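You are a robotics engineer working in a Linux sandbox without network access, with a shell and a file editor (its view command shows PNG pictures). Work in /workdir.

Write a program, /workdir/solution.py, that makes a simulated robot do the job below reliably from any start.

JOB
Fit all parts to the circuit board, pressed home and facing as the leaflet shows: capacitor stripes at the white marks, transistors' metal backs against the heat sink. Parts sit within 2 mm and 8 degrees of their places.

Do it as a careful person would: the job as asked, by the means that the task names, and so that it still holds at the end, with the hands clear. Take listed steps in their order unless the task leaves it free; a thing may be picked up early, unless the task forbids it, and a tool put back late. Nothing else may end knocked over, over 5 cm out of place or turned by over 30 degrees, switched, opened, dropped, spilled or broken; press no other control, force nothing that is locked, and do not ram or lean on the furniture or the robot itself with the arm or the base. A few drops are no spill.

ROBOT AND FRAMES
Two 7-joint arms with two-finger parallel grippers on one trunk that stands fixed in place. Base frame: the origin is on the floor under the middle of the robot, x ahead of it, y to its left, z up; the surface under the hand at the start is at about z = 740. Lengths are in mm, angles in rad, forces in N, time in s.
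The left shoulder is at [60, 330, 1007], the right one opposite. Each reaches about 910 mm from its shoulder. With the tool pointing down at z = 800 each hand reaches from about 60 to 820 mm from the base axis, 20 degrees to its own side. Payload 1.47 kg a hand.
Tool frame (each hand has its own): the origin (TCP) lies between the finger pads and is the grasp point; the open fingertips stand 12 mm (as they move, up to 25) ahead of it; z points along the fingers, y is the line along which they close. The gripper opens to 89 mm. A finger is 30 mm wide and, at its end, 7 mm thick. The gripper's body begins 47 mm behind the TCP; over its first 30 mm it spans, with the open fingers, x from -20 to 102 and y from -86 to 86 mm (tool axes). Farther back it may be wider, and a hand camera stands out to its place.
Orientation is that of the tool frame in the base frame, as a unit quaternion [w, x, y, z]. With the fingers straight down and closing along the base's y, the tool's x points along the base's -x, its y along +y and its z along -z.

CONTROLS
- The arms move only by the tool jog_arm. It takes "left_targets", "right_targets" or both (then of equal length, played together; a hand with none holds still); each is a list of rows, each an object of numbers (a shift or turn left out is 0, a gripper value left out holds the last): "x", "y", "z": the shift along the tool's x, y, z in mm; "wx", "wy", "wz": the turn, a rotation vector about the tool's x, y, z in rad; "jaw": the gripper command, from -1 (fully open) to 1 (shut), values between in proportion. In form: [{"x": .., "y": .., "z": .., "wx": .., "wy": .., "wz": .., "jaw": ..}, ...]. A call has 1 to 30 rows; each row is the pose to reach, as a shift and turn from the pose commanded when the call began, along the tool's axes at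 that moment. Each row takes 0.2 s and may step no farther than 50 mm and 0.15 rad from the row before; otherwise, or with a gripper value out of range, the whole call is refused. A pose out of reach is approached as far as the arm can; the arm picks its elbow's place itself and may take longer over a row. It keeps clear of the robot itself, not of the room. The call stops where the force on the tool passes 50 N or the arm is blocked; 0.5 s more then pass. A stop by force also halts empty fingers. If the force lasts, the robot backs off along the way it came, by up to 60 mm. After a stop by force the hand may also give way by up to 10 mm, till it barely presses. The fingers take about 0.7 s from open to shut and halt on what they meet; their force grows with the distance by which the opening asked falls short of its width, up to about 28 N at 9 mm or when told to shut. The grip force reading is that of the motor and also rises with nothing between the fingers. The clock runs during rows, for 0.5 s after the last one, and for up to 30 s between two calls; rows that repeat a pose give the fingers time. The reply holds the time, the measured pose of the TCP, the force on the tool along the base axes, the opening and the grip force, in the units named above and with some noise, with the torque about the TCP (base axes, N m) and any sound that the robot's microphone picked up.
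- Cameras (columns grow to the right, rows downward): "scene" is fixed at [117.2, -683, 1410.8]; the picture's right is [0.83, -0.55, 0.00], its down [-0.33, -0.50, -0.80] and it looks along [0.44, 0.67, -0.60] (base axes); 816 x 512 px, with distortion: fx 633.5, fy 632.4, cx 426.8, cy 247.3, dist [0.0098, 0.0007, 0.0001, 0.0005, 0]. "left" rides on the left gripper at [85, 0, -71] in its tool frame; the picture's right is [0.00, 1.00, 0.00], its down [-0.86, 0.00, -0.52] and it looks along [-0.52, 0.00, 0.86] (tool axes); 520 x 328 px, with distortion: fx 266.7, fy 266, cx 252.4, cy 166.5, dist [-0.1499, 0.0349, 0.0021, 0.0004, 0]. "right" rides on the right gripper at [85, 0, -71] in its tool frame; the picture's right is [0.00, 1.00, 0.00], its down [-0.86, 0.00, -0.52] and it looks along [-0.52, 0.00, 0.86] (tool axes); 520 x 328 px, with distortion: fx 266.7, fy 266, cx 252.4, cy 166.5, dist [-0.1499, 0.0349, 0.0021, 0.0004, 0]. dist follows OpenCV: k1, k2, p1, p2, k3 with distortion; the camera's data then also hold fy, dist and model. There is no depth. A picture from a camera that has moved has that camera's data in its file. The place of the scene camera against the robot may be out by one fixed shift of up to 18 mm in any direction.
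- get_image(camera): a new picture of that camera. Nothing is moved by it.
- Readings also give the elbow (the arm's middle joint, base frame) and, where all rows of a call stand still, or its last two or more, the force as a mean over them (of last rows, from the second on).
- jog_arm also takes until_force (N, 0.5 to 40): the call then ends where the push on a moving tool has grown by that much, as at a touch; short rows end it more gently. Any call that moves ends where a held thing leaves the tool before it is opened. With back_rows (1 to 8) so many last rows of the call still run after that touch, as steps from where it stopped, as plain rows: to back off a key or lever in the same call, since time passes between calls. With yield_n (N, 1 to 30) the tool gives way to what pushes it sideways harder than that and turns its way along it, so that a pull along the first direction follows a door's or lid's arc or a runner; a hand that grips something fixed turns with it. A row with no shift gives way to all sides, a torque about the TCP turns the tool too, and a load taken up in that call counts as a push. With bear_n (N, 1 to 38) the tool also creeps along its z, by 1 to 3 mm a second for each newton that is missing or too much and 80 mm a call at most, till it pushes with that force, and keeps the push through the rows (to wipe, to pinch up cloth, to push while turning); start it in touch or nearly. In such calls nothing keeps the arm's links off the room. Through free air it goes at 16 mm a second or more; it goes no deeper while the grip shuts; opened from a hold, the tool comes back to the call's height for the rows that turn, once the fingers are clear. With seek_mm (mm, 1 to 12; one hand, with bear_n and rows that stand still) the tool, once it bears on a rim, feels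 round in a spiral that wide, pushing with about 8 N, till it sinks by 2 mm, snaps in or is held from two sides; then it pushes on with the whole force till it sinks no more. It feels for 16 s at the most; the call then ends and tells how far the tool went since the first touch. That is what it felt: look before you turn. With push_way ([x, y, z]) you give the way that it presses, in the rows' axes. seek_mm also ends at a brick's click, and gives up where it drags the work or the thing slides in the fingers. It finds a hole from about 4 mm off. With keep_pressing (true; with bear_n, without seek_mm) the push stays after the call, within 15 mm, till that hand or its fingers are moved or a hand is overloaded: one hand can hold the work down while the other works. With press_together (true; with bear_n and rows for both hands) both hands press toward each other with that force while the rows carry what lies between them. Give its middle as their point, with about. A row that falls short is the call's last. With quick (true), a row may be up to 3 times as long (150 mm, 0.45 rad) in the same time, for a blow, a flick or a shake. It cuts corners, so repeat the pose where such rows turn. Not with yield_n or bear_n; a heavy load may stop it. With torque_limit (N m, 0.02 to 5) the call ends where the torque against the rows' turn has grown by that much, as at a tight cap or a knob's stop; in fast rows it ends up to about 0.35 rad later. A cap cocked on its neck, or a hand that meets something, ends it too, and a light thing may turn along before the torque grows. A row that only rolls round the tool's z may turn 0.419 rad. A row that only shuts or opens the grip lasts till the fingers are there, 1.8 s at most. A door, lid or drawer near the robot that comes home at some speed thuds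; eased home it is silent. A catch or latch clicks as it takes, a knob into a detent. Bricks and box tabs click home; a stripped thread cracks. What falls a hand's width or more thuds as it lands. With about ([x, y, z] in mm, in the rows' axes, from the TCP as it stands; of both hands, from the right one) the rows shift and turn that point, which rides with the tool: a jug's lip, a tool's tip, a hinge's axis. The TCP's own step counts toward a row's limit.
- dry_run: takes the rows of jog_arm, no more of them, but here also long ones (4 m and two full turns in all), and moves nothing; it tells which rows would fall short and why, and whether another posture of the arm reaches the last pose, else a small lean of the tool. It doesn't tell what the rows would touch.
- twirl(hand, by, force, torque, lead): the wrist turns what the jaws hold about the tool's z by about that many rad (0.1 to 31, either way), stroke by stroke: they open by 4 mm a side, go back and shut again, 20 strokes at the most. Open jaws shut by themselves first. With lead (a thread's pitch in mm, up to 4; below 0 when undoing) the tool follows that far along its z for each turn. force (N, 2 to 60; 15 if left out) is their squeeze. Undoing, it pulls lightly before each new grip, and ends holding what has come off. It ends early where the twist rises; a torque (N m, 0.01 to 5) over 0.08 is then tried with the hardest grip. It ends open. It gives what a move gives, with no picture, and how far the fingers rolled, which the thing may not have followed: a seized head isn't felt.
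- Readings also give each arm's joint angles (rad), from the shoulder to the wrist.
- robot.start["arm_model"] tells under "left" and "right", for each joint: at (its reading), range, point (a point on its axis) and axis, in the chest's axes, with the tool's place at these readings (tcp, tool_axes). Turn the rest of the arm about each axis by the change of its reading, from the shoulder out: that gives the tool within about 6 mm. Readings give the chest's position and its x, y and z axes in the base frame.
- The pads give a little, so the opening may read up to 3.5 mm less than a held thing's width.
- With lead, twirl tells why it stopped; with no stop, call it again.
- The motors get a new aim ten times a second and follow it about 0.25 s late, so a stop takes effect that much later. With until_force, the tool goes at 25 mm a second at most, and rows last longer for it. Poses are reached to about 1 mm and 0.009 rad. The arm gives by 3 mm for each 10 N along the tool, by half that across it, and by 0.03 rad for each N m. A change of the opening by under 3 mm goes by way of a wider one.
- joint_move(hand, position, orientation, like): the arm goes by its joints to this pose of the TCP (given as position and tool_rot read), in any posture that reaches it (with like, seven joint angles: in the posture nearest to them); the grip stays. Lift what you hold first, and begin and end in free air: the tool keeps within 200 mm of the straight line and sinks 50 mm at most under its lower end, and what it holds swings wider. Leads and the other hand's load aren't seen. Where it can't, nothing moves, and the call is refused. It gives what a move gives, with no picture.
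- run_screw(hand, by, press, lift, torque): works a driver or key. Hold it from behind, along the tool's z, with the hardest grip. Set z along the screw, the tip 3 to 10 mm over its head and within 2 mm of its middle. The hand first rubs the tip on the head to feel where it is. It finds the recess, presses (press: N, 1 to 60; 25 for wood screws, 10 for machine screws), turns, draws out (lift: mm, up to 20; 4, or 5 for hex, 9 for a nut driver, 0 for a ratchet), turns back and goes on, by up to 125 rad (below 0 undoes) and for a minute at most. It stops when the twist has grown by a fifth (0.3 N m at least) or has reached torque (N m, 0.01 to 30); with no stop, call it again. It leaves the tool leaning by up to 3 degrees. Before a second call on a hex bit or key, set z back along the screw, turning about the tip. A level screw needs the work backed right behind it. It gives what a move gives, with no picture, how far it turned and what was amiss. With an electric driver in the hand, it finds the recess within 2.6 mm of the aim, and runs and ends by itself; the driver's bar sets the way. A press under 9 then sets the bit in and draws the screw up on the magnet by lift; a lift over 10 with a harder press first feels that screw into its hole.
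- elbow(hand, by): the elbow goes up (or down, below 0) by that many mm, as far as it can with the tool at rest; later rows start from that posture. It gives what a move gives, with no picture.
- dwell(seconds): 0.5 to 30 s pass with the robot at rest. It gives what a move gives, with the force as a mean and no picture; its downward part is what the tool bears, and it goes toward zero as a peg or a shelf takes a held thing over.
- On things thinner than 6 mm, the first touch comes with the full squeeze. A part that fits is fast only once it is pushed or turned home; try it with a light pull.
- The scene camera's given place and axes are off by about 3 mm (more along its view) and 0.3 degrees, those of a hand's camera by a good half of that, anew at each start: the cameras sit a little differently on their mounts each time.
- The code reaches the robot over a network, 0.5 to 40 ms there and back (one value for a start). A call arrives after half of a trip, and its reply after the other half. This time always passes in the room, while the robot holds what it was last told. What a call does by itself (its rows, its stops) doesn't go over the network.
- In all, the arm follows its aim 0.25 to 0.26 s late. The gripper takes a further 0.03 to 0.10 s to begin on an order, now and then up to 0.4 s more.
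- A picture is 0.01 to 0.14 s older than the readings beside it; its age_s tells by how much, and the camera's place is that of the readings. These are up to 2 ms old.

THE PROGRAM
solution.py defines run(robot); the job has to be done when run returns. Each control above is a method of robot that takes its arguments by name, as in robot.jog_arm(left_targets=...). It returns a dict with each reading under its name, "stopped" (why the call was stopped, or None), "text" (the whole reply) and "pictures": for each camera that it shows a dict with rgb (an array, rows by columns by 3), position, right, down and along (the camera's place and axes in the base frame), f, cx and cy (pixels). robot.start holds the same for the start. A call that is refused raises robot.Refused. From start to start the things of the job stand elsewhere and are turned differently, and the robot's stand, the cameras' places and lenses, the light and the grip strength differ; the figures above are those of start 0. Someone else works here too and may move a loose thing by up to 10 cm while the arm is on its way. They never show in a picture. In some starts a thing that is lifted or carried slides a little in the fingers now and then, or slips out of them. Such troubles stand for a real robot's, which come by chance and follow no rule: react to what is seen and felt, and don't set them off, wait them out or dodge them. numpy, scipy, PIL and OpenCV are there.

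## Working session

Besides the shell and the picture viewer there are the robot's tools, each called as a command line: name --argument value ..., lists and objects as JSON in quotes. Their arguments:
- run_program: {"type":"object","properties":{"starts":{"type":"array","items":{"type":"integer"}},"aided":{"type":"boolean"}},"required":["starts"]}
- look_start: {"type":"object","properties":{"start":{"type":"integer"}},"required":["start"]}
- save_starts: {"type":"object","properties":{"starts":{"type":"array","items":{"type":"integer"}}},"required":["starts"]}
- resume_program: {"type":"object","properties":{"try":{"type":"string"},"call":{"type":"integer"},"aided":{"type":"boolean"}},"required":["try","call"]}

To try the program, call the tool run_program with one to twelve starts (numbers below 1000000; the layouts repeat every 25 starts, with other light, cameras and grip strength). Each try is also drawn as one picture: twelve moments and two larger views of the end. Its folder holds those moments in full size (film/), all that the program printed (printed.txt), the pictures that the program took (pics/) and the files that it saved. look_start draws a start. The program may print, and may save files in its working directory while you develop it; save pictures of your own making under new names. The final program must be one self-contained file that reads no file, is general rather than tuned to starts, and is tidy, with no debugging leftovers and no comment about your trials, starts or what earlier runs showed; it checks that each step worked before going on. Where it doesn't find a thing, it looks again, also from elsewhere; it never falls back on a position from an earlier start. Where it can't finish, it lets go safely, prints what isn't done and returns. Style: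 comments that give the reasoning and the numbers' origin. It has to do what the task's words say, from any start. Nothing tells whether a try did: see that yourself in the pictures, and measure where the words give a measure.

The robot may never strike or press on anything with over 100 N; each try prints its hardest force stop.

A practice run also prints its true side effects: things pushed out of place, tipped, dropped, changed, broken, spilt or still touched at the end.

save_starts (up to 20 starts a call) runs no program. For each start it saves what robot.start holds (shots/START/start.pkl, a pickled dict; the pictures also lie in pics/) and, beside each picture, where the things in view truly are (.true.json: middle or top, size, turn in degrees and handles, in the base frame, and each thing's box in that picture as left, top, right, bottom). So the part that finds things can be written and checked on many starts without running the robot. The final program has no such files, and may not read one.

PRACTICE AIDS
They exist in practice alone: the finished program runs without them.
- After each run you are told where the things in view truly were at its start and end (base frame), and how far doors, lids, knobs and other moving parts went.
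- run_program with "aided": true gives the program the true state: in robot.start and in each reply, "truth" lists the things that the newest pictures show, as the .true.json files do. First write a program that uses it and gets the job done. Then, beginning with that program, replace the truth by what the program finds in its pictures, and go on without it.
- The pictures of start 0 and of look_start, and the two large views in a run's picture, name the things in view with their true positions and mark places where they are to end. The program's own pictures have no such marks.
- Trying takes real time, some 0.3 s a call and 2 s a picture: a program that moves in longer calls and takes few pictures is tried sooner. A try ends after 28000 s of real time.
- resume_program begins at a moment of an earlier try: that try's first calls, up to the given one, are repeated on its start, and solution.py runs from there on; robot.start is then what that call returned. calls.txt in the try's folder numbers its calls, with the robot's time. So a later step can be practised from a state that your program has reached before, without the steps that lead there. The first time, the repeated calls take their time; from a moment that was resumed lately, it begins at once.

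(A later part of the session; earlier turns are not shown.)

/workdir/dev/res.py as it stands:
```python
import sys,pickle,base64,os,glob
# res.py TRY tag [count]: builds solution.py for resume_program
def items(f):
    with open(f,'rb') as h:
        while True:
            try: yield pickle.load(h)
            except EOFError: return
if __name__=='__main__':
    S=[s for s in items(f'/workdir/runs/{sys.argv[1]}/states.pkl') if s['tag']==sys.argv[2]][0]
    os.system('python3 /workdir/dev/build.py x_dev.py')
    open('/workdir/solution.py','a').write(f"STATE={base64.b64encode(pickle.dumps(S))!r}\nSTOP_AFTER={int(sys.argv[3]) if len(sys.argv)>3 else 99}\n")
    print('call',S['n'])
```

run_program --starts '[101,102,103,106,108,109,113,114,116,117]' --aided true

```text
start 101: the program ran to its end; ended at 1660 s after 968 calls; force stops 0; side effects: none; picture: runs/026_start101/film.png
truly, at the start (base frame, mm): power transistor middle [640.0, 236.0, 771.0], turned -90.0 degrees; power transistor middle [640.0, 188.0, 771.0], turned -90.0 degrees; power transistor middle [640.0, 140.0, 771.0], turned 90.0 degrees; power transistor middle [640.0, 92.0, 771.0], turned -90.0 degrees; heat sink middle [813.0, 139.0, 750.0], turned -90.0 degrees; capacitor middle [705.0, -279.0, 776.0], turned -90.0 degrees; capacitor middle [705.0, -339.0, 776.0], turned 0.0 degrees; capacitor middle [748.0, -496.0, 752.0], turned 179.0 degrees; choke coil middle [522.0, -338.0, 766.0], turned 108.0 degrees; relay middle [765.0, -348.0, 768.0], turned -18.0 degrees; screw terminal middle [546.0, 32.0, 758.0], turned -111.0 degrees; screw terminal middle [471.0, 202.0, 758.0], turned -17.0 degrees; logic card middle [574.0, 96.0, 772.0], turned -90.0 degrees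; orange blade fuse middle [756.0, -238.0, 755.0], turned 87.0 degrees; yellow blade fuse middle [501.0, -31.0, 755.0], turned -47.0 degrees; controller job board middle [610.0, -89.0, 751.0], turned -90.0 degrees
truly, at the end (base frame, mm): power transistor middle [684.0, -71.0, 778.0], turned -90.0 degrees; power transistor middle [684.0, -107.0, 778.0], turned -90.0 degrees; power transistor middle [684.0, -143.0, 778.0], turned -90.0 degrees; power transistor middle [684.0, -35.0, 778.0], turned -90.0 degrees; heat sink middle [697.0, -89.0, 785.0], turned -90.0 degrees; capacitor middle [643.0, -9.0, 783.0], turned -90.0 degrees; capacitor middle [643.0, -89.0, 783.0], turned -90.0 degrees; capacitor middle [643.0, -49.0, 783.0], turned -90.0 degrees; choke coil middle [643.0, -129.0, 781.0], turned 90.0 degrees; relay middle [643.0, -171.0, 788.0], turned -90.0 degrees; screw terminal middle [593.0, -5.0, 776.0], turned -90.0 degrees; screw terminal middle [593.0, -41.0, 776.0], turned -90.0 degrees; logic card middle [595.0, -87.0, 788.0], turned -90.0 degrees; orange blade fuse middle [595.0, -133.0, 786.0], turned -90.0 degrees; yellow blade fuse middle [595.0, -172.0, 786.0], turned -90.0 degrees
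sim 1660 real 1261 cpu 63 MB 329 calls 967 insp 25 |

start 102: the program ran to its end; ended at 2522 s after 1503 calls; force stops 0; side effects: none; picture: runs/026_start102/film.png
truly, at the start (base frame, mm): power transistor middle [590.0, 386.0, 771.0], turned -90.0 degrees; power transistor middle [590.0, 338.0, 771.0], turned -90.0 degrees; power transistor middle [590.0, 290.0, 771.0], turned 90.0 degrees; power transistor middle [590.0, 242.0, 771.0], turned -90.0 degrees; heat sink middle [749.0, 348.0, 751.0], turned 92.0 degrees; capacitor middle [775.0, -46.0, 752.0], turned -88.0 degrees; capacitor middle [743.0, -209.0, 757.0], turned -35.0 degrees; capacitor middle [745.0, -239.0, 759.0], turned -6.0 degrees; choke coil middle [467.0, -111.0, 764.0], turned -98.0 degrees; relay middle [452.0, 1.0, 768.0], turned 81.0 degrees; screw terminal middle [705.0, 452.0, 747.0], turned -132.0 degrees; screw terminal middle [463.0, 146.0, 758.0], turned 31.0 degrees; logic card middle [524.0, 246.0, 772.0], turned -90.0 degrees; orange blade fuse middle [707.0, -138.0, 755.0], turned 101.0 degrees; yellow blade fuse middle [618.0, -322.0, 744.0], turned -31.0 degrees; circuit board fixture middle [595.0, 61.0, 766.0], turned -90.0 degrees
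truly, at the end (base frame, mm): power transistor middle [634.0, 115.0, 778.0], turned -90.0 degrees; power transistor middle [634.0, 43.0, 778.0], turned -90.0 degrees; power transistor middle [634.0, 7.0, 778.0], turned -90.0 degrees; power transistor middle [634.0, 79.0, 778.0], turned -90.0 degrees; heat sink middle [647.0, 61.0, 785.0], turned -90.0 degrees; capacitor middle [593.0, 61.0, 783.0], turned -90.0 degrees; capacitor middle [593.0, 101.0, 783.0], turned -90.0 degrees; capacitor middle [593.0, 141.0, 783.0], turned -90.0 degrees; choke coil middle [593.0, 21.0, 781.0], turned -90.0 degrees; relay middle [593.0, -21.0, 788.0], turned -90.0 degrees; screw terminal middle [543.0, 145.0, 776.0], turned -90.0 degrees; screw terminal middle [543.0, 109.0, 776.0], turned -90.0 degrees; logic card middle [545.0, 63.0, 788.0], turned -90.0 degrees; orange blade fuse middle [545.0, 17.0, 786.0], turned 90.0 degrees; yellow blade fuse middle [545.0, -22.0, 786.0], turned 90.0 degrees
sim 2522 real 1820 cpu 84 MB 304 calls 1497 insp 42 | transistor1@114 pull_free: it slipped out of the fingers | transistor3@343 press_home: it slipped out of the fingers | capacitor1@832 inspect: it slipped out of the fingers | choke1@1418 inspect: it slipped out of the fingers | terminal2@1750 press_home: it slipped out of the fingers | terminal2@1863 press_home: it slipped out of the fingers | terminal2@1900 inspect: it slipped out of the fingers | yellow fuse1@2098 press_home: it slipped out of the fingers

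start 103: the program ran to its end; ended at 1809 s after 1007 calls; force stops 0; side effects: none; picture: runs/026_start103/film.png
truly, at the start (base frame, mm): power transistor middle [590.0, 286.0, 771.0], turned -90.0 degrees; power transistor middle [590.0, 238.0, 771.0], turned -90.0 degrees; power transistor middle [590.0, 190.0, 771.0], turned 90.0 degrees; power transistor middle [590.0, 142.0, 771.0], turned -90.0 degrees; heat sink middle [729.0, 232.0, 761.0], turned -99.0 degrees; capacitor middle [776.0, -221.0, 753.0], turned 79.0 degrees; capacitor middle [742.0, -322.0, 757.0], turned 109.0 degrees; capacitor middle [673.0, -435.0, 753.0], turned -65.0 degrees; choke coil middle [430.0, -68.0, 759.0], turned 135.0 degrees; relay middle [453.0, -339.0, 768.0], turned 48.0 degrees; screw terminal middle [547.0, 335.0, 747.0], turned -169.0 degrees; screw terminal middle [655.0, 101.0, 758.0], turned -7.0 degrees; logic card middle [524.0, 146.0, 772.0], turned -90.0 degrees; orange blade fuse middle [530.0, -424.0, 744.0], turned 57.0 degrees; yellow blade fuse middle [745.0, -415.0, 744.0], turned 36.0 degrees; controller job board middle [560.0, -39.0, 751.0], turned -90.0 degrees
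truly, at the end (base frame, mm): power transistor middle [634.0, -93.0, 778.0], turned -90.0 degrees; power transistor middle [634.0, -57.0, 778.0], turned -90.0 degrees; power transistor middle [634.0, -22.0, 779.0], turned -90.0 degrees; power transistor middle [634.0, 15.0, 778.0], turned -90.0 degrees; heat sink middle [647.0, -39.0, 785.0], turned -90.0 degrees; capacitor middle [593.0, 41.0, 783.0], turned -90.0 degrees; capacitor middle [593.0, 1.0, 783.0], turned -90.0 degrees; capacitor middle [593.0, -39.0, 783.0], turned -90.0 degrees; choke coil middle [593.0, -79.0, 781.0], turned 90.0 degrees; relay middle [593.0, -121.0, 788.0], turned -90.0 degrees; screw terminal middle [543.0, 9.0, 776.0], turned -90.0 degrees; screw terminal middle [543.0, 45.0, 776.0], turned -90.0 degrees; logic card middle [545.0, -37.0, 788.0], turned -90.0 degrees; orange blade fuse middle [545.0, -83.0, 786.0], turned 90.0 degrees; yellow blade fuse middle [545.0, -122.0, 786.0], turned -90.0 degrees
sim 1809 real 1403 cpu 76 MB 340 calls 1006 insp 23 | orange fuse1@1517 close_on: the fingers met something on their way | orange fuse1@1544 close_on: the fingers met something on their way

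start 106: the program ran to its end; ended at 3600 s after 2204 calls; force stops 0; side effects: pcb transistor1 is still touched; picture: runs/026_start106/film.png
truly, at the start (base frame, mm): power transistor middle [440.0, 286.0, 771.0], turned -90.0 degrees; power transistor middle [440.0, 238.0, 771.0], turned -90.0 degrees; power transistor middle [440.0, 190.0, 771.0], turned 90.0 degrees; power transistor middle [440.0, 142.0, 771.0], turned -90.0 degrees; heat sink middle [510.0, 211.0, 778.0], turned -90.0 degrees; capacitor middle [597.0, -211.0, 759.0], turned -122.0 degrees; capacitor middle [625.0, -323.0, 753.0], turned 135.0 degrees; capacitor middle [574.0, -462.0, 753.0], turned 100.0 degrees; choke coil middle [665.0, -179.0, 753.0], turned -36.0 degrees; relay middle [282.0, -148.0, 768.0], turned -88.0 degrees; screw terminal middle [287.0, 351.0, 747.0], turned 160.0 degrees; screw terminal middle [597.0, 231.0, 750.0], turned 69.0 degrees; logic card middle [374.0, 146.0, 772.0], turned -90.0 degrees; orange blade fuse middle [485.0, -437.0, 744.0], turned 92.0 degrees; yellow blade fuse middle [572.0, -273.0, 755.0], turned 19.0 degrees; circuit board fixture middle [445.0, -39.0, 766.0], turned -90.0 degrees
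truly, at the end (base frame, mm): power transistor middle [438.0, -249.0, 765.0], turned -22.0 degrees; power transistor middle [411.0, -249.0, 885.0], turned 5.0 degrees; power transistor middle [313.0, -259.0, 753.0], turned -174.0 degrees; power transistor middle [431.0, -160.0, 782.0], turned 142.0 degrees; heat sink middle [510.0, 211.0, 778.0], turned -90.0 degrees; capacitor middle [597.0, -211.0, 759.0], turned -122.0 degrees; capacitor middle [625.0, -323.0, 753.0], turned 135.0 degrees; choke coil middle [665.0, -179.0, 753.0], turned -36.0 degrees; relay middle [282.0, -148.0, 768.0], turned -88.0 degrees; screw terminal middle [287.0, 351.0, 747.0], turned 160.0 degrees; screw terminal middle [601.0, 231.0, 747.0], turned 73.0 degrees; logic card middle [374.0, 146.0, 772.0], turned -90.0 degrees; orange blade fuse middle [485.0, -437.0, 744.0], turned 92.0 degrees; yellow blade fuse middle [572.0, -272.0, 755.0], turned 19.0 degrees; circuit board fixture middle [454.0, -102.0, 772.0], turned -85.0 degrees; controller job board middle [410.0, -39.0, 751.0], turned -90.0 degrees
:
         ~~~~~~~~~~^^^^^^^^^^^^^^^^^^^^^^^^^^^^^^^^^^^^^^^^^^^^^^^^^
  File "solution.py", line 2407, in w
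    try: r=f(*a,**k)
           ~^^^^^^^^
  File "solution.py", line 2189, in press_home
    arm.travel(shift(ABOVE * Z + aside) @ T)
    ~~~~~~~~~~^^^^^^^^^^^^^^^^^^^^^^^^^^^^^^
  File "solution.py", line 1365, in travel
    if self.swing(stops[way[1]], q[way[1]]):
       ~~~~~~~~~~^^^^^^^^^^^^^^^^^^^^^^^^^^
  File "solution.py", line 1387, in swing
    reply = self.cell.command("joint_move", hand=self.side, position=goal[:3, 3].tolist(),
                              orientation=[float(c) for c in (w, *xyz)], like=way[k].tolist())
  File "solution.py", line 2481, in _cmd
    if self.readings['time_s']>LIMIT or time.time()-D.t0>REAL: raise RuntimeError('too long')
                                                               ^^^^^^^^^^^^^^^^^^^^^^^^^^^^^^
RuntimeError: too long

sim 3600 real 2623 cpu 128 MB 244 calls 2204 insp 86 | transistor3@291 pick_up: it slipped out of the fingers | transistor3@371 inspect: it slipped out of the fingers | transistor3@465 press_home: it slipped out of the fingers | transistor3@641 pull_free: it could not be lifted | transistor3@697 inspect: it slipped out of the fingers | transistor3@843 inspect: it slipped out of the fingers | transistor3@1037 inspect: it can't be made out in the fingers | transistor3@1440 inspect: it slipped out of the fingers | transistor3@1698 inspect: it slipped out of the fingers | transistor4@2095 inspect: it can't be made out in the fingers | transistor4@2106 inspect: it can't be made out in the fingers | transistor4@2118 inspect: it can't be made out in the fingers | transistor4@2121 lay_down: it slipped out of the fingers | transistor4@2154 close_on: the fingers met something on their way | transistor4@2178 close_on: the fingers met something on their

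start 108: the program ran to its end; ended at 1605 s after 931 calls; force stops 0; side effects: none; picture: runs/026_start108/film.png
truly, at the start (base frame, mm): power transistor middle [440.0, 286.0, 771.0], turned -90.0 degrees; power transistor middle [440.0, 238.0, 771.0], turned -90.0 degrees; power transistor middle [440.0, 190.0, 771.0], turned 90.0 degrees; power transistor middle [440.0, 142.0, 771.0], turned -90.0 degrees; heat sink middle [528.0, 270.0, 778.0], turned 138.0 degrees; capacitor middle [621.0, -193.0, 753.0], turned 86.0 degrees; capacitor middle [597.0, -322.0, 753.0], turned -174.0 degrees; capacitor middle [629.0, -365.0, 753.0], turned -145.0 degrees; choke coil middle [300.0, -100.0, 759.0], turned 45.0 degrees; relay middle [260.0, -192.0, 768.0], turned 22.0 degrees; screw terminal middle [297.0, 143.0, 758.0], turned 136.0 degrees; screw terminal middle [557.0, 142.0, 758.0], turned 71.0 degrees; logic card middle [374.0, 146.0, 772.0], turned -90.0 degrees; orange blade fuse middle [552.0, -202.0, 760.0], turned 103.0 degrees; yellow blade fuse middle [337.0, 10.0, 755.0], turned -123.0 degrees; controller leaflet middle [742.0, 64.0, 873.0], turned -91.0 degrees
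truly, at the end (base frame, mm): power transistor middle [484.0, -93.0, 778.0], turned -90.0 degrees; power transistor middle [484.0, -57.0, 778.0], turned -90.0 degrees; power transistor middle [484.0, -21.0, 778.0], turned -90.0 degrees; power transistor middle [484.0, 15.0, 778.0], turned -90.0 degrees; heat sink middle [497.0, -39.0, 785.0], turned -90.0 degrees; capacitor middle [443.0, 41.0, 783.0], turned -90.0 degrees; capacitor middle [443.0, 1.0, 783.0], turned -90.0 degrees; capacitor middle [443.0, -39.0, 783.0], turned -90.0 degrees; choke coil middle [443.0, -79.0, 781.0], turned 90.0 degrees; relay middle [443.0, -121.0, 788.0], turned -90.0 degrees; screw terminal middle [393.0, 9.0, 776.0], turned -90.0 degrees; screw terminal middle [393.0, 45.0, 776.0], turned -90.0 degrees; logic card middle [395.0, -37.0, 788.0], turned -90.0 degrees; orange blade fuse middle [395.0, -83.0, 786.0], turned -90.0 degrees; yellow blade fuse middle [395.0, -122.0, 786.0], turned 90.0 degrees
sim 1605 real 1303 cpu 62 MB 304 calls 931 insp 22 |

start 109: the program ran to its end; ended at 1662 s after 966 calls; force stops 0; side effects: none; picture: runs/026_start109/film.png
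truly, at the start (base frame, mm): power transistor middle [490.0, 336.0, 771.0], turned -90.0 degrees; power transistor middle [490.0, 288.0, 771.0], turned -90.0 degrees; power transistor middle [490.0, 240.0, 771.0], turned 90.0 degrees; power transistor middle [490.0, 192.0, 771.0], turned -90.0 degrees; heat sink middle [560.0, 261.0, 778.0], turned -90.0 degrees; capacitor middle [655.0, -196.0, 753.0], turned -166.0 degrees; capacitor middle [618.0, -266.0, 764.0], turned -175.0 degrees; capacitor middle [516.0, -374.0, 753.0], turned -130.0 degrees; choke coil middle [396.0, -57.0, 759.0], turned -150.0 degrees; relay middle [348.0, -274.0, 768.0], turned -79.0 degrees; screw terminal middle [345.0, 347.0, 763.0], turned -90.0 degrees; screw terminal middle [393.0, 70.0, 758.0], turned -161.0 degrees; logic card middle [424.0, 196.0, 772.0], turned -90.0 degrees; orange blade fuse middle [471.0, -374.0, 744.0], turned 137.0 degrees; yellow blade fuse middle [325.0, 21.0, 755.0], turned -139.0 degrees; circuit board fixture middle [495.0, 11.0, 766.0], turned -90.0 degrees
truly, at the end (base frame, mm): power transistor middle [534.0, -43.0, 778.0], turned -90.0 degrees; power transistor middle [534.0, -7.0, 778.0], turned -90.0 degrees; power transistor middle [534.0, 65.0, 778.0], turned -90.0 degrees; power transistor middle [534.0, 29.0, 778.0], turned -90.0 degrees; heat sink middle [548.0, 11.0, 785.0], turned -90.0 degrees; capacitor middle [494.0, 91.0, 783.0], turned -90.0 degrees; capacitor middle [494.0, 51.0, 783.0], turned -90.0 degrees; capacitor middle [494.0, 11.0, 783.0], turned -90.0 degrees; choke coil middle [494.0, -29.0, 781.0], turned -90.0 degrees; relay middle [494.0, -71.0, 788.0], turned -90.0 degrees; screw terminal middle [444.0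, 59.0, 776.0], turned -90.0 degrees; screw terminal middle [444.0, 95.0, 776.0], turned -90.0 degrees; logic card middle [445.0, 13.0, 788.0], turned -90.0 degrees; orange blade fuse middle [446.0, -33.0, 786.0], turned 90.0 degrees; yellow blade fuse middle [446.0, -72.0, 786.0], turned 90.0 degrees
sim 1662 real 1326 cpu 64 MB 307 calls 966 insp 23 |

start 113: the program ran to its end; ended at 1759 s after 1002 calls; force stops 0; side effects: none; picture: runs/026_start113/film.png
truly, at the start (base frame, mm): power transistor middle [590.0, 336.0, 771.0], turned -90.0 degrees; power transistor middle [590.0, 288.0, 771.0], turned -90.0 degrees; power transistor middle [590.0, 240.0, 771.0], turned 90.0 degrees; power transistor middle [590.0, 192.0, 771.0], turned -90.0 degrees; heat sink middle [742.0, 231.0, 757.0], turned 91.0 degrees; capacitor middle [655.0, -179.0, 776.0], turned -90.0 degrees; capacitor middle [705.0, -177.0, 763.0], turned 166.0 degrees; capacitor middle [666.0, -391.0, 752.0], turned -166.0 degrees; choke coil middle [444.0, -310.0, 759.0], turned 86.0 degrees; relay middle [558.0, -397.0, 754.0], turned 69.0 degrees; screw terminal middle [554.0, 393.0, 753.0], turned 20.0 degrees; screw terminal middle [450.0, 344.0, 758.0], turned 172.0 degrees; logic card middle [524.0, 196.0, 772.0], turned -90.0 degrees; orange blade fuse middle [739.0, -132.0, 751.0], turned 97.0 degrees; yellow blade fuse middle [452.0, -56.0, 755.0], turned -165.0 degrees; circuit board fixture middle [595.0, 11.0, 766.0], turned -90.0 degrees
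truly, at the end (base frame, mm): power transistor middle [634.0, 29.0, 778.0], turned -90.0 degrees; power transistor middle [634.0, -43.0, 778.0], turned -90.0 degrees; power transistor middle [634.0, -7.0, 778.0], turned -90.0 degrees; power transistor middle [634.0, 65.0, 778.0], turned -90.0 degrees; heat sink middle [647.0, 11.0, 785.0], turned -90.0 degrees; capacitor middle [593.0, 51.0, 783.0], turned -90.0 degrees; capacitor middle [593.0, 91.0, 783.0], turned -90.0 degrees; capacitor middle [593.0, 11.0, 783.0], turned -90.0 degrees; choke coil middle [593.0, -29.0, 781.0], turned -90.0 degrees; relay middle [593.0, -71.0, 788.0], turned -90.0 degrees; screw terminal middle [543.0, 95.0, 776.0], turned -90.0 degrees; screw terminal middle [543.0, 59.0, 776.0], turned -90.0 degrees; logic card middle [545.0, 13.0, 788.0], turned -90.0 degrees; orange blade fuse middle [545.0, -33.0, 786.0], turned -90.0 degrees; yellow blade fuse middle [545.0, -72.0, 786.0], turned -90.0 degrees
sim 1759 real 1381 cpu 63 MB 315 calls 999 insp 26 | terminal2@1303 close_on: the fingers did not close on it as they should

start 114: the program ran to its end; ended at 1814 s after 1076 calls; force stops 0; side effects: none; picture: runs/026_start114/film.png
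truly, at the start (base frame, mm): power transistor middle [540.0, 236.0, 771.0], turned -90.0 degrees; power transistor middle [540.0, 188.0, 771.0], turned -90.0 degrees; power transistor middle [540.0, 140.0, 771.0], turned 90.0 degrees; power transistor middle [540.0, 92.0, 771.0], turned -90.0 degrees; heat sink middle [697.0, 149.0, 751.0], turned -90.0 degrees; capacitor middle [658.0, -288.0, 763.0], turned 17.0 degrees; capacitor middle [605.0, -339.0, 776.0], turned 0.0 degrees; capacitor middle [607.0, -508.0, 753.0], turned 125.0 degrees; choke coil middle [690.0, -406.0, 754.0], turned 132.0 degrees; relay middle [385.0, -207.0, 768.0], turned 33.0 degrees; screw terminal middle [362.0, 25.0, 758.0], turned 128.0 degrees; screw terminal middle [401.0, -105.0, 758.0], turned -102.0 degrees; logic card middle [474.0, 96.0, 772.0], turned -90.0 degrees; orange blade fuse middle [394.0, -381.0, 755.0], turned 23.0 degrees; yellow blade fuse middle [657.0, -188.0, 755.0], turned 44.0 degrees; circuit board fixture middle [545.0, -89.0, 766.0], turned -90.0 degrees
truly, at the end (base frame, mm): power transistor middle [584.0, -143.0, 778.0], turned -90.0 degrees; power transistor middle [584.0, -107.0, 778.0], turned -90.0 degrees; power transistor middle [584.0, -71.0, 778.0], turned -90.0 degrees; power transistor middle [584.0, -35.0, 778.0], turned -90.0 degrees; heat sink middle [597.0, -89.0, 785.0], turned -90.0 degrees; capacitor middle [543.0, -9.0, 783.0], turned -90.0 degrees; capacitor middle [543.0, -89.0, 783.0], turned -90.0 degrees; capacitor middle [543.0, -49.0, 783.0], turned -90.0 degrees; choke coil middle [543.0, -129.0, 781.0], turned -90.0 degrees; relay middle [543.0, -171.0, 788.0], turned -90.0 degrees; screw terminal middle [493.0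, -41.0, 776.0], turned -90.0 degrees; screw terminal middle [493.0, -5.0, 776.0], turned -90.0 degrees; logic card middle [495.0, -87.0, 788.0], turned -90.0 degrees; orange blade fuse middle [495.0, -133.0, 786.0], turned -90.0 degrees; yellow blade fuse middle [495.0, -172.0, 786.0], turned -90.0 degrees
sim 1814 real 1400 cpu 68 MB 330 calls 1076 insp 29 | capacitor2@703 inspect: it slipped out of the fingers | terminal2@1252 inspect: it slipped out of the fingers

start 116: the program ran to its end; ended at 2162 s after 1282 calls; force stops 0; side effects: none; picture: runs/026_start116/film.png
truly, at the start (base frame, mm): power transistor middle [540.0, 386.0, 771.0], turned -90.0 degrees; power transistor middle [540.0, 338.0, 771.0], turned -90.0 degrees; power transistor middle [540.0, 290.0, 771.0], turned 90.0 degrees; power transistor middle [540.0, 242.0, 771.0], turned -90.0 degrees; heat sink middle [610.0, 311.0, 778.0], turned -90.0 degrees; capacitor middle [671.0, -60.0, 764.0], turned 168.0 degrees; capacitor middle [706.0, -172.0, 752.0], turned 164.0 degrees; capacitor middle [733.0, -227.0, 753.0], turned -177.0 degrees; choke coil middle [447.0, -15.0, 759.0], turned 128.0 degrees; relay middle [576.0, -360.0, 754.0], turned 175.0 degrees; screw terminal middle [387.0, 257.0, 758.0], turned -66.0 degrees; screw terminal middle [696.0, 119.0, 747.0], turned -105.0 degrees; logic card middle [474.0, 246.0, 772.0], turned -90.0 degrees; orange blade fuse middle [380.0, -237.0, 755.0], turned -21.0 degrees; yellow blade fuse middle [362.0, 91.0, 755.0], turned -8.0 degrees; circuit board fixture middle [545.0, 61.0, 766.0], turned -90.0 degrees
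truly, at the end (base frame, mm): power transistor middle [584.0, 43.0, 778.0], turned -90.0 degrees; power transistor middle [584.0, 7.0, 778.0], turned -90.0 degrees; power transistor middle [584.0, 79.0, 778.0], turned -90.0 degrees; power transistor middle [584.0, 115.0, 778.0], turned -90.0 degrees; heat sink middle [597.0, 61.0, 785.0], turned -90.0 degrees; capacitor middle [543.0, 141.0, 783.0], turned -90.0 degrees; capacitor middle [543.0, 61.0, 783.0], turned -90.0 degrees; capacitor middle [543.0, 101.0, 783.0], turned -90.0 degrees; choke coil middle [543.0, 21.0, 781.0], turned 90.0 degrees; relay middle [543.0, -21.0, 788.0], turned -89.0 degrees; screw terminal middle [493.0, 145.0, 776.0], turned -90.0 degrees; screw terminal middle [493.0, 109.0, 776.0], turned -90.0 degrees; logic card middle [495.0, 63.0, 788.0], turned -90.0 degrees; orange blade fuse middle [495.0, 17.0, 786.0], turned -90.0 degrees; yellow blade fuse middle [495.0, -22.0, 786.0], turned -90.0 degrees
sim 2162 real 1586 cpu 78 MB 305 calls 1280 insp 35 | transistor4@384 press_home: it slipped out of the fingers | transistor4@439 hand_over: it slipped out of the fingers | capacitor1@661 inspect: it slipped out of the fingers | capacitor2@930 inspect: it slipped out of the fingers | choke1@1396 inspect: it slipped out of the fingers | terminal1@1561 inspect: it slipped out of the fingers

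start 117: the program ran to its end; ended at 1684 s after 979 calls; force stops 0; side effects: none; picture: runs/026_start117/film.png
truly, at the start (base frame, mm): power transistor middle [540.0, 286.0, 771.0], turned -90.0 degrees; power transistor middle [540.0, 238.0, 771.0], turned -90.0 degrees; power transistor middle [540.0, 190.0, 771.0], turned 90.0 degrees; power transistor middle [540.0, 142.0, 771.0], turned -90.0 degrees; heat sink middle [610.0, 211.0, 778.0], turned -90.0 degrees; capacitor middle [605.0, -229.0, 776.0], turned -90.0 degrees; capacitor middle [714.0, -306.0, 759.0], turned -108.0 degrees; capacitor middle [650.0, -456.0, 753.0], turned -144.0 degrees; choke coil middle [397.0, -353.0, 759.0], turned 146.0 degrees; relay middle [661.0, -233.0, 768.0], turned 2.0 degrees; screw terminal middle [384.0, 70.0, 758.0], turned -31.0 degrees; screw terminal middle [379.0, 171.0, 758.0], turned -13.0 degrees; logic card middle [474.0, 146.0, 772.0], turned -90.0 degrees; orange blade fuse middle [703.0, -364.0, 744.0], turned -3.0 degrees; yellow blade fuse middle [365.0, -152.0, 755.0], turned -52.0 degrees; burnt brushplate middle [550.0, -860.0, 747.0], turned -78.0 degrees
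truly, at the end (base frame, mm): power transistor middle [584.0, -21.0, 778.0], turned -90.0 degrees; power transistor middle [584.0, -57.0, 778.0], turned -90.0 degrees; power transistor middle [584.0, 15.0, 778.0], turned -90.0 degrees; heat sink middle [597.0, -39.0, 785.0], turned -90.0 degrees; capacitor middle [543.0, 41.0, 783.0], turned -90.0 degrees; capacitor middle [543.0, 1.0, 783.0], turned -90.0 degrees; capacitor middle [543.0, -39.0, 783.0], turned -90.0 degrees; choke coil middle [543.0, -79.0, 781.0], turned 90.0 degrees; relay middle [543.0, -121.0, 788.0], turned -89.0 degrees; screw terminal middle [493.0, 45.0, 776.0], turned -90.0 degrees; screw terminal middle [493.0, 9.0, 776.0], turned -90.0 degrees; logic card middle [495.0, -37.0, 788.0], turned -90.0 degrees; orange blade fuse middle [495.0, -83.0, 786.0], turned -90.0 degrees; yellow blade fuse middle [495.0, -122.0, 786.0], turned -90.0 degrees
sim 1684 real 1314 cpu 65 MB 308 calls 979 insp 24 | capacitor3@741 inspect: it slipped out of the fingers
```

```bash
cd /workdir; python3 dev/fin.py 026; awk '$1>=395 && $1<=700' runs/026_start106/log.txt | grep -vE "still_there|recover|locate (heat|term|logic)" | cut -c1-230 | head -90
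```

```text
101 [645. -89.]  tr1:0.6/0 tr2:0.6/0 tr3:0.6/0 tr4:0.6/1 he1:0.2/0 ca1:0.2/0 ca2:0.2/0 ca3:0.2/0 re1:0.0/0 ch1:0.1/0 te1:0.5/1 te2:0.5/0 ye1:0.5/0 or1:0.5/0 lo1:0.4/1
102 [595.  61.]  tr1:0.6/0 tr2:0.6/0 tr3:0.6/0 tr4:0.6/0 he1:0.2/0 ca1:0.2/0 ca2:0.2/0 ca3:0.2/0 re1:0.0/0 ch1:0.1/1 te1:0.5/0 te2:0.5/0 ye1:0.5/0 or1:0.5/0 lo1:0.4/1
103 [595. -39.]  tr1:0.6/1 tr2:1.5/4 tr3:0.6/1 tr4:0.6/0 he1:0.2/0 ca1:0.2/0 ca2:0.2/0 ca3:0.2/0 re1:0.0/0 ch1:0.1/0 te1:0.5/1 te2:0.5/0 ye1:0.5/0 or1:0.5/0 lo1:0.4/1
106 [ 454. -102.]  tr1:2.5/5![-0.4  1.5 -2 ]y0 tr2:7.6/173![ 1.5  2.6 -7 ]y-149 tr3:6.2/1![ 1.4 -0.8  6 ]y0 tr4:-- he1:-- ca1:-- ca2:-- ca3:-- re1:-- ch1:-- te1:-- te2:-- ye1:-- or1:-- lo1:--
108 [445. -39.]  tr1:0.6/0 tr2:0.6/0 tr3:0.6/0 tr4:0.6/1 he1:0.2/0 ca1:0.2/0 ca2:0.2/0 ca3:0.2/0 re1:0.0/0 ch1:0.1/0 te1:0.5/1 te2:0.5/0 ye1:0.5/0 or1:0.5/0 lo1:0.4/0
109 [496.  11.]  tr1:0.4/0 tr2:0.4/1 tr3:0.4/1 tr4:0.4/1 he1:0.2/0 ca1:0.2/0 ca2:0.2/0 ca3:0.2/0 re1:0.0/0 ch1:0.1/0 te1:0.5/0 te2:0.5/0 ye1:0.5/0 or1:0.5/0 lo1:0.6/1
113 [595.  11.]  tr1:0.6/1 tr2:0.6/1 tr3:0.6/0 tr4:0.6/0 he1:0.2/0 ca1:0.2/0 ca2:0.2/0 ca3:0.2/0 re1:0.0/0 ch1:0.1/1 te1:0.5/1 te2:0.5/0 ye1:0.5/0 or1:0.5/0 lo1:0.4/0
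114 [545. -89.]  tr1:0.6/1 tr2:0.6/0 tr3:0.6/0 tr4:0.6/0 he1:0.2/0 ca1:0.2/0 ca2:0.2/0 ca3:0.2/0 re1:0.0/0 ch1:0.1/0 te1:0.5/0 te2:0.5/0 ye1:0.5/0 or1:0.5/0 lo1:0.4/1
116 [545.  61.]  tr1:0.6/1 tr2:0.6/0 tr3:0.6/0 tr4:0.6/0 he1:0.2/0 ca1:0.2/0 ca2:0.2/0 ca3:0.2/0 re1:0.0/1 ch1:0.1/1 te1:0.5/0 te2:0.5/0 ye1:0.5/0 or1:0.5/0 lo1:0.4/1
117 [545. -39.]  tr1:0.6/1 tr2:0.6/0 tr3:0.6/1 tr4:0.6/2 he1:0.2/0 ca1:0.2/0 ca2:0.2/0 ca3:0.2/0 re1:0.0/1 ch1:0.1/0 te1:0.5/0 te2:0.5/0 ye1:0.5/0 or1:0.5/0 lo1:0.4/1
   403    = close_on width 16.1 of 17.0 off [ 0.3 -1.3 -0.3]
   407   inspect left
   423    = fit_in_hand q1.91 c1.31[1.9 0.4 0.3 1. ] o0.67 lead493 d[ 0.1 -1.2 -0.4] 9.5deg w16.4 y[-0.  1.  0.]
   423   = inspect ERR[ 0.1 -0.3  0.6] yaw-0 tilt1(134)
   423   hand_over from left w5.0 cost3.7 z[ 0. -0. -1.] y[-1. -0.  0.] tip[ 0.  -0.  17.5] at [ 40. 263.  89.]
   438    = close_on width 5.0 of 5.0 off [ 0.5 -0.2  0.5]
   438    let_go 
   445   inspect right
   459    = fit_in_hand q1.08 c0.70[1.6 0.6 0.4 0.4] o0.38 lead116 d[ 1.2 -0.1 -1.5] 2.6deg w5.3 y[-1.  0.  0.]
   459   = inspect ERR[-0.  -1.3  1. ] yaw1 tilt-2(48)
   459   press_home right lean3
   462    #284 joint_move right F [-0.5, 0.5, 1.1] w 5.0 [ -40.1 -220.8   99.6] 
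   465    #285 joint_move DROP [array([ 39., -18.,  10.])] [88.5, 0.0] None
   465    SETBACK it slipped out of the fingers
   476    search transistor 4 pictures 0.9
   476     found transistor [ 54. -20.   2.] ERR[-0.1  0.1  0.1] yaw-1 tilt-2(90)
   476     look_at transistor [ 54. -20.   2.] z[1.   0.   0.03]
   485      = locate transistor q1.81 c1.75[1.7 1.5 1.9] o0.63 lead362 d[0.8 0.1 1.2] 2.2deg ERR[0.7 0.1 1.4] yaw0 tilt-1(90)
   485   pick_up left w16.0 cost6.4 z[1. 0. 0.] y[-0.  1.  0.] tip[ 0.9  0.  -5. ] lean1
   498    = close_on width 15.9 of 16.0 off [-0.4  0.7 -1. ]
   501   inspect left
   516    = fit_in_hand q1.50 c0.94[1.9 0.7 0.2 0.4] o0.53 lead529 d[0.8 0.9 0.4] 1.6deg w16.2 y[-0.    1.   -0.01]
   516   = inspect ERR[-0.3  0.7 -0.7] yaw0 tilt-2(70)
   516   hand_over from left w5.0 cost3.7 z[ 0. -0. -1.] y[1. 0. 0.] tip[ 0.  -0.  17.5] at [  37. -185.   86.]
   526    = close_on width 5.3 of 5.0 off [ 0.6  0.3 -0.1]
   526    let_go 
   532   inspect right
   547    = fit_in_hand q0.98 c0.57[2.  0.4 0.2 0.2] o0.35 lead45 d[-1.2  0.1 -0.3] 11.0deg w5.6 y[ 1. -0.  0.]
   547   = inspect ERR[-1.5  0.5  0.9] yaw-5 tilt11(37)
   547   press_home right lean11
   550    #339 joint_move right F [-0.6, -0.6, -0.4] w 5.3 [ 36.9 -97.7  56. ] 
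   552    #340 joint_move right F [-0.5, -0.2, 0.6] w 5.3 [ 37.9 -18.4  52.5] 
   554    #341 jog_arm right F [-0.1, -0.1, 0.7] w 4.8 [ 37.4 -17.   13.8] 
   555    #342 jog_arm right F [-0.7, 0.5, 0.1] w 4.8 [ 38.2 -18.5  10.9] 
   556    #343 jog_arm right F [-0.1, -0.2, -0.6] w 4.8 [ 38.6 -18.5   9.7] stopped in row 3 (right hand): FORCE
   574    #344 jog_arm right F [-8.2, 5.8, 7.2] M [0.28, 0.37, -0.13] 12 seek w 5.1 [ 40.2 -18.5   2.8] 
   576    #345 jog_arm right F [0.0, 1.2, 8.5] M [0.05, -0.03, -0.02] 11  w 4.6 [ 38.9 -18.6   1.5] 
   578    #346 jog_arm right F [-1.5, -0.4, 17.1] M [0.11, 0.04, -0.03] 18  w 4.6 [ 39.2 -18.9   0.2] 
   580    #347 jog_arm right F [0.1, -2.1, 23.3] M [0.13, 0.01, -0.01] 25  w 4.6 [ 39.2 -18.8  -1.8] 
   582    #348 jog_arm right F [2.1, 1.4, 22.6] M [0.07, -0.09, 0.0] 32  w 4.6 [ 38.9 -18.5 -13.3] 
   583    #349 jog_arm right F [0.0, 1.2, 0.5] w 4.6 [ 38.9 -18.5 -13.1] stopped in row 4 (right hand): FORCE
   585    #350 jog_arm right F [-1.0, -1.5, 0.1] w 4.6 [ 38.2 -19.3 -12.8] stopped in row 6 (right hand): FORCE
   585   = press_home True [ -0.2  -1.3 -12.8] 1.7deg
   585   let_go 
   589    look_at transistor [ 39. -18.   1.] z[ 0.01 -0.03  1.  ]
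   598     = locate transistor q1.73 c1.54[2.1 0.6 2.2] o0.61 lead201 d[ 0.2 -2.3 14.4] 7.3deg ERR[-0.3  0.3  0.5] yaw0 tilt1(8)
   598   press_on 
   600    #360 joint_move right F [0.9, 0.1, 0.1] w 88.8 [ 35.2 -21.9 102. ] 
   602    #361 jog_arm right F [0.3, 0.0, 0.0] w 0.0 [ 35.7 -21.9 102. ] 
   604    #362 jog_arm right F [0.4, 0.5, -0.7] w 0.0 [ 35.2 -23.5  57.1] 
   606    #363 jog_arm right F [-0.4, 0.3, 0.5] w 0.0 [ 36.2 -22.   50.8] stopped in row 6 (right hand): FORCE
   608    #364 jog_arm right F [-0.9, 1.7, 8.8] M [0.07, -0.03, 0.05] 11  w 0.0 [ 35.9 -19.5  49.3] 
   610    #365 jog_arm right F [-2.5, 0.1, 15.9] M [0.02, 0.0, 0.02] 18  w 0.0 [ 36.1 -19.4  48.7] 
   611    #366 jog_arm right F [-1.4, -0.4, 25.1] M [-0.01, -0.06, -0.03] 25  w 0.0 [ 35.9 -19.5  48.5] 
   613    #367 jog_arm right F [-0.5, -1.4, 32.0] M [-0.05, -0.05, 0.01] 32  w 0.0 [ 35.7 -19.6  48.4] 
   614    #368 jog_arm right F [-0.1, 0.7, -0.7] w 0.0 [ 28.7 -23.3  80.3] 
   614   pick_up left w5.0 cost0.7 z[ 0. -0. -1.] y[1. 0. 0.] tip[ 0.  -0.   8.5] lean9
   628    = close_on width 5.3 of 5.0 off [ 0.1  0.6 -0.4]
   630     #376 jog_arm left F [0.3, -0.2, 0.1] w 5.3 [ 39.8 -18.5   1.4] stopped in row 3 (left hand): FORCE
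   635     #380 jog_arm left F [-1.0, 0.1, -6.5] w 4.6 [ 39.5 -18.6   2. ] stopped in row 3 (left hand): FORCE
   635     let_go 
   641     SETBACK it could not be lifted
   641    look_at transistor [ 40. -18.  15.] z[0.   0.01 1.  ]
   654     = locate transistor q1.63 c1.43[0.9 0.6 2.3] o0.57 lead210 d[-0.1  1.8  0.3] 6.7deg ERR[-0.  -0.4  0.4] yaw2 tilt-0(7)
   654   press_on 
   660    #391 joint_move right F [-1.2, -1.6, 0.3] w 89.0 [ 36.3 -16.2 102.5] 
   662    #392 jog_arm right F [0.0, 0.6, 0.0] w 0.0 [ 36.3 -16.2 102.4] 
   664    #393 jog_arm right F [-0.4, -0.1, 0.8] w 0.0 [ 36.3 -14.9  56. ] 
   666    #394 jog_arm right F [-0.9, 0.3, -0.1] w 0.0 [ 36.4 -15.2  51.2] stopped in row 6 (right hand): FORCE
   668    #395 jog_arm right F [-2.7, -1.8, 11.1] M [-0.14, 0.03, 0.01] 11  w 0.0 [ 36.7 -15.4  50.2] 
   669    #396 jog_arm right F [-1.1, -1.1, 16.0] M [-0.06, -0.06, -0.02] 18  w 0.0 [ 36.1 -17.6  48.7] 
   671    #397 jog_arm right F [0.4, -0.1, 23.0] M [0.05, -0.08, 0.0] 25  w 0.0 [ 35.7 -18.   48.5] 
   673    #398 jog_arm right F [-0.8, -0.4, 32.1] M [-0.04, -0.11, -0.07] 32  w 0.0 [ 35.8 -18.   48.4] 
   674    #399 jog_arm right F [-0.2, 0.1, -0.2] w 0.0 [ 29.  -22.2  78.2] 
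   674   pick_up left w5.0 cost3.7 z[ 0. -0. -1.] y[1. 0. 0.] tip[ 0.  -0.   8.5] lean7
   688    = close_on width 5.0 of 5.0 off [-1.5 -0.3 -0.4]
   689     #407 jog_arm left F [0.7, -0.2, -3.0] w 5.0 [ 39.4 -17.1   1.1] stopped in row 3 (left hand): FORCE
   696   inspect left
   697    #413 joint_move DROP [array([  31., -144.,   -9.])] [0.3, 0.0] stopped (left hand): the held thing left the tool; the comma
   697    SETBACK it slipped out of the fingers
```

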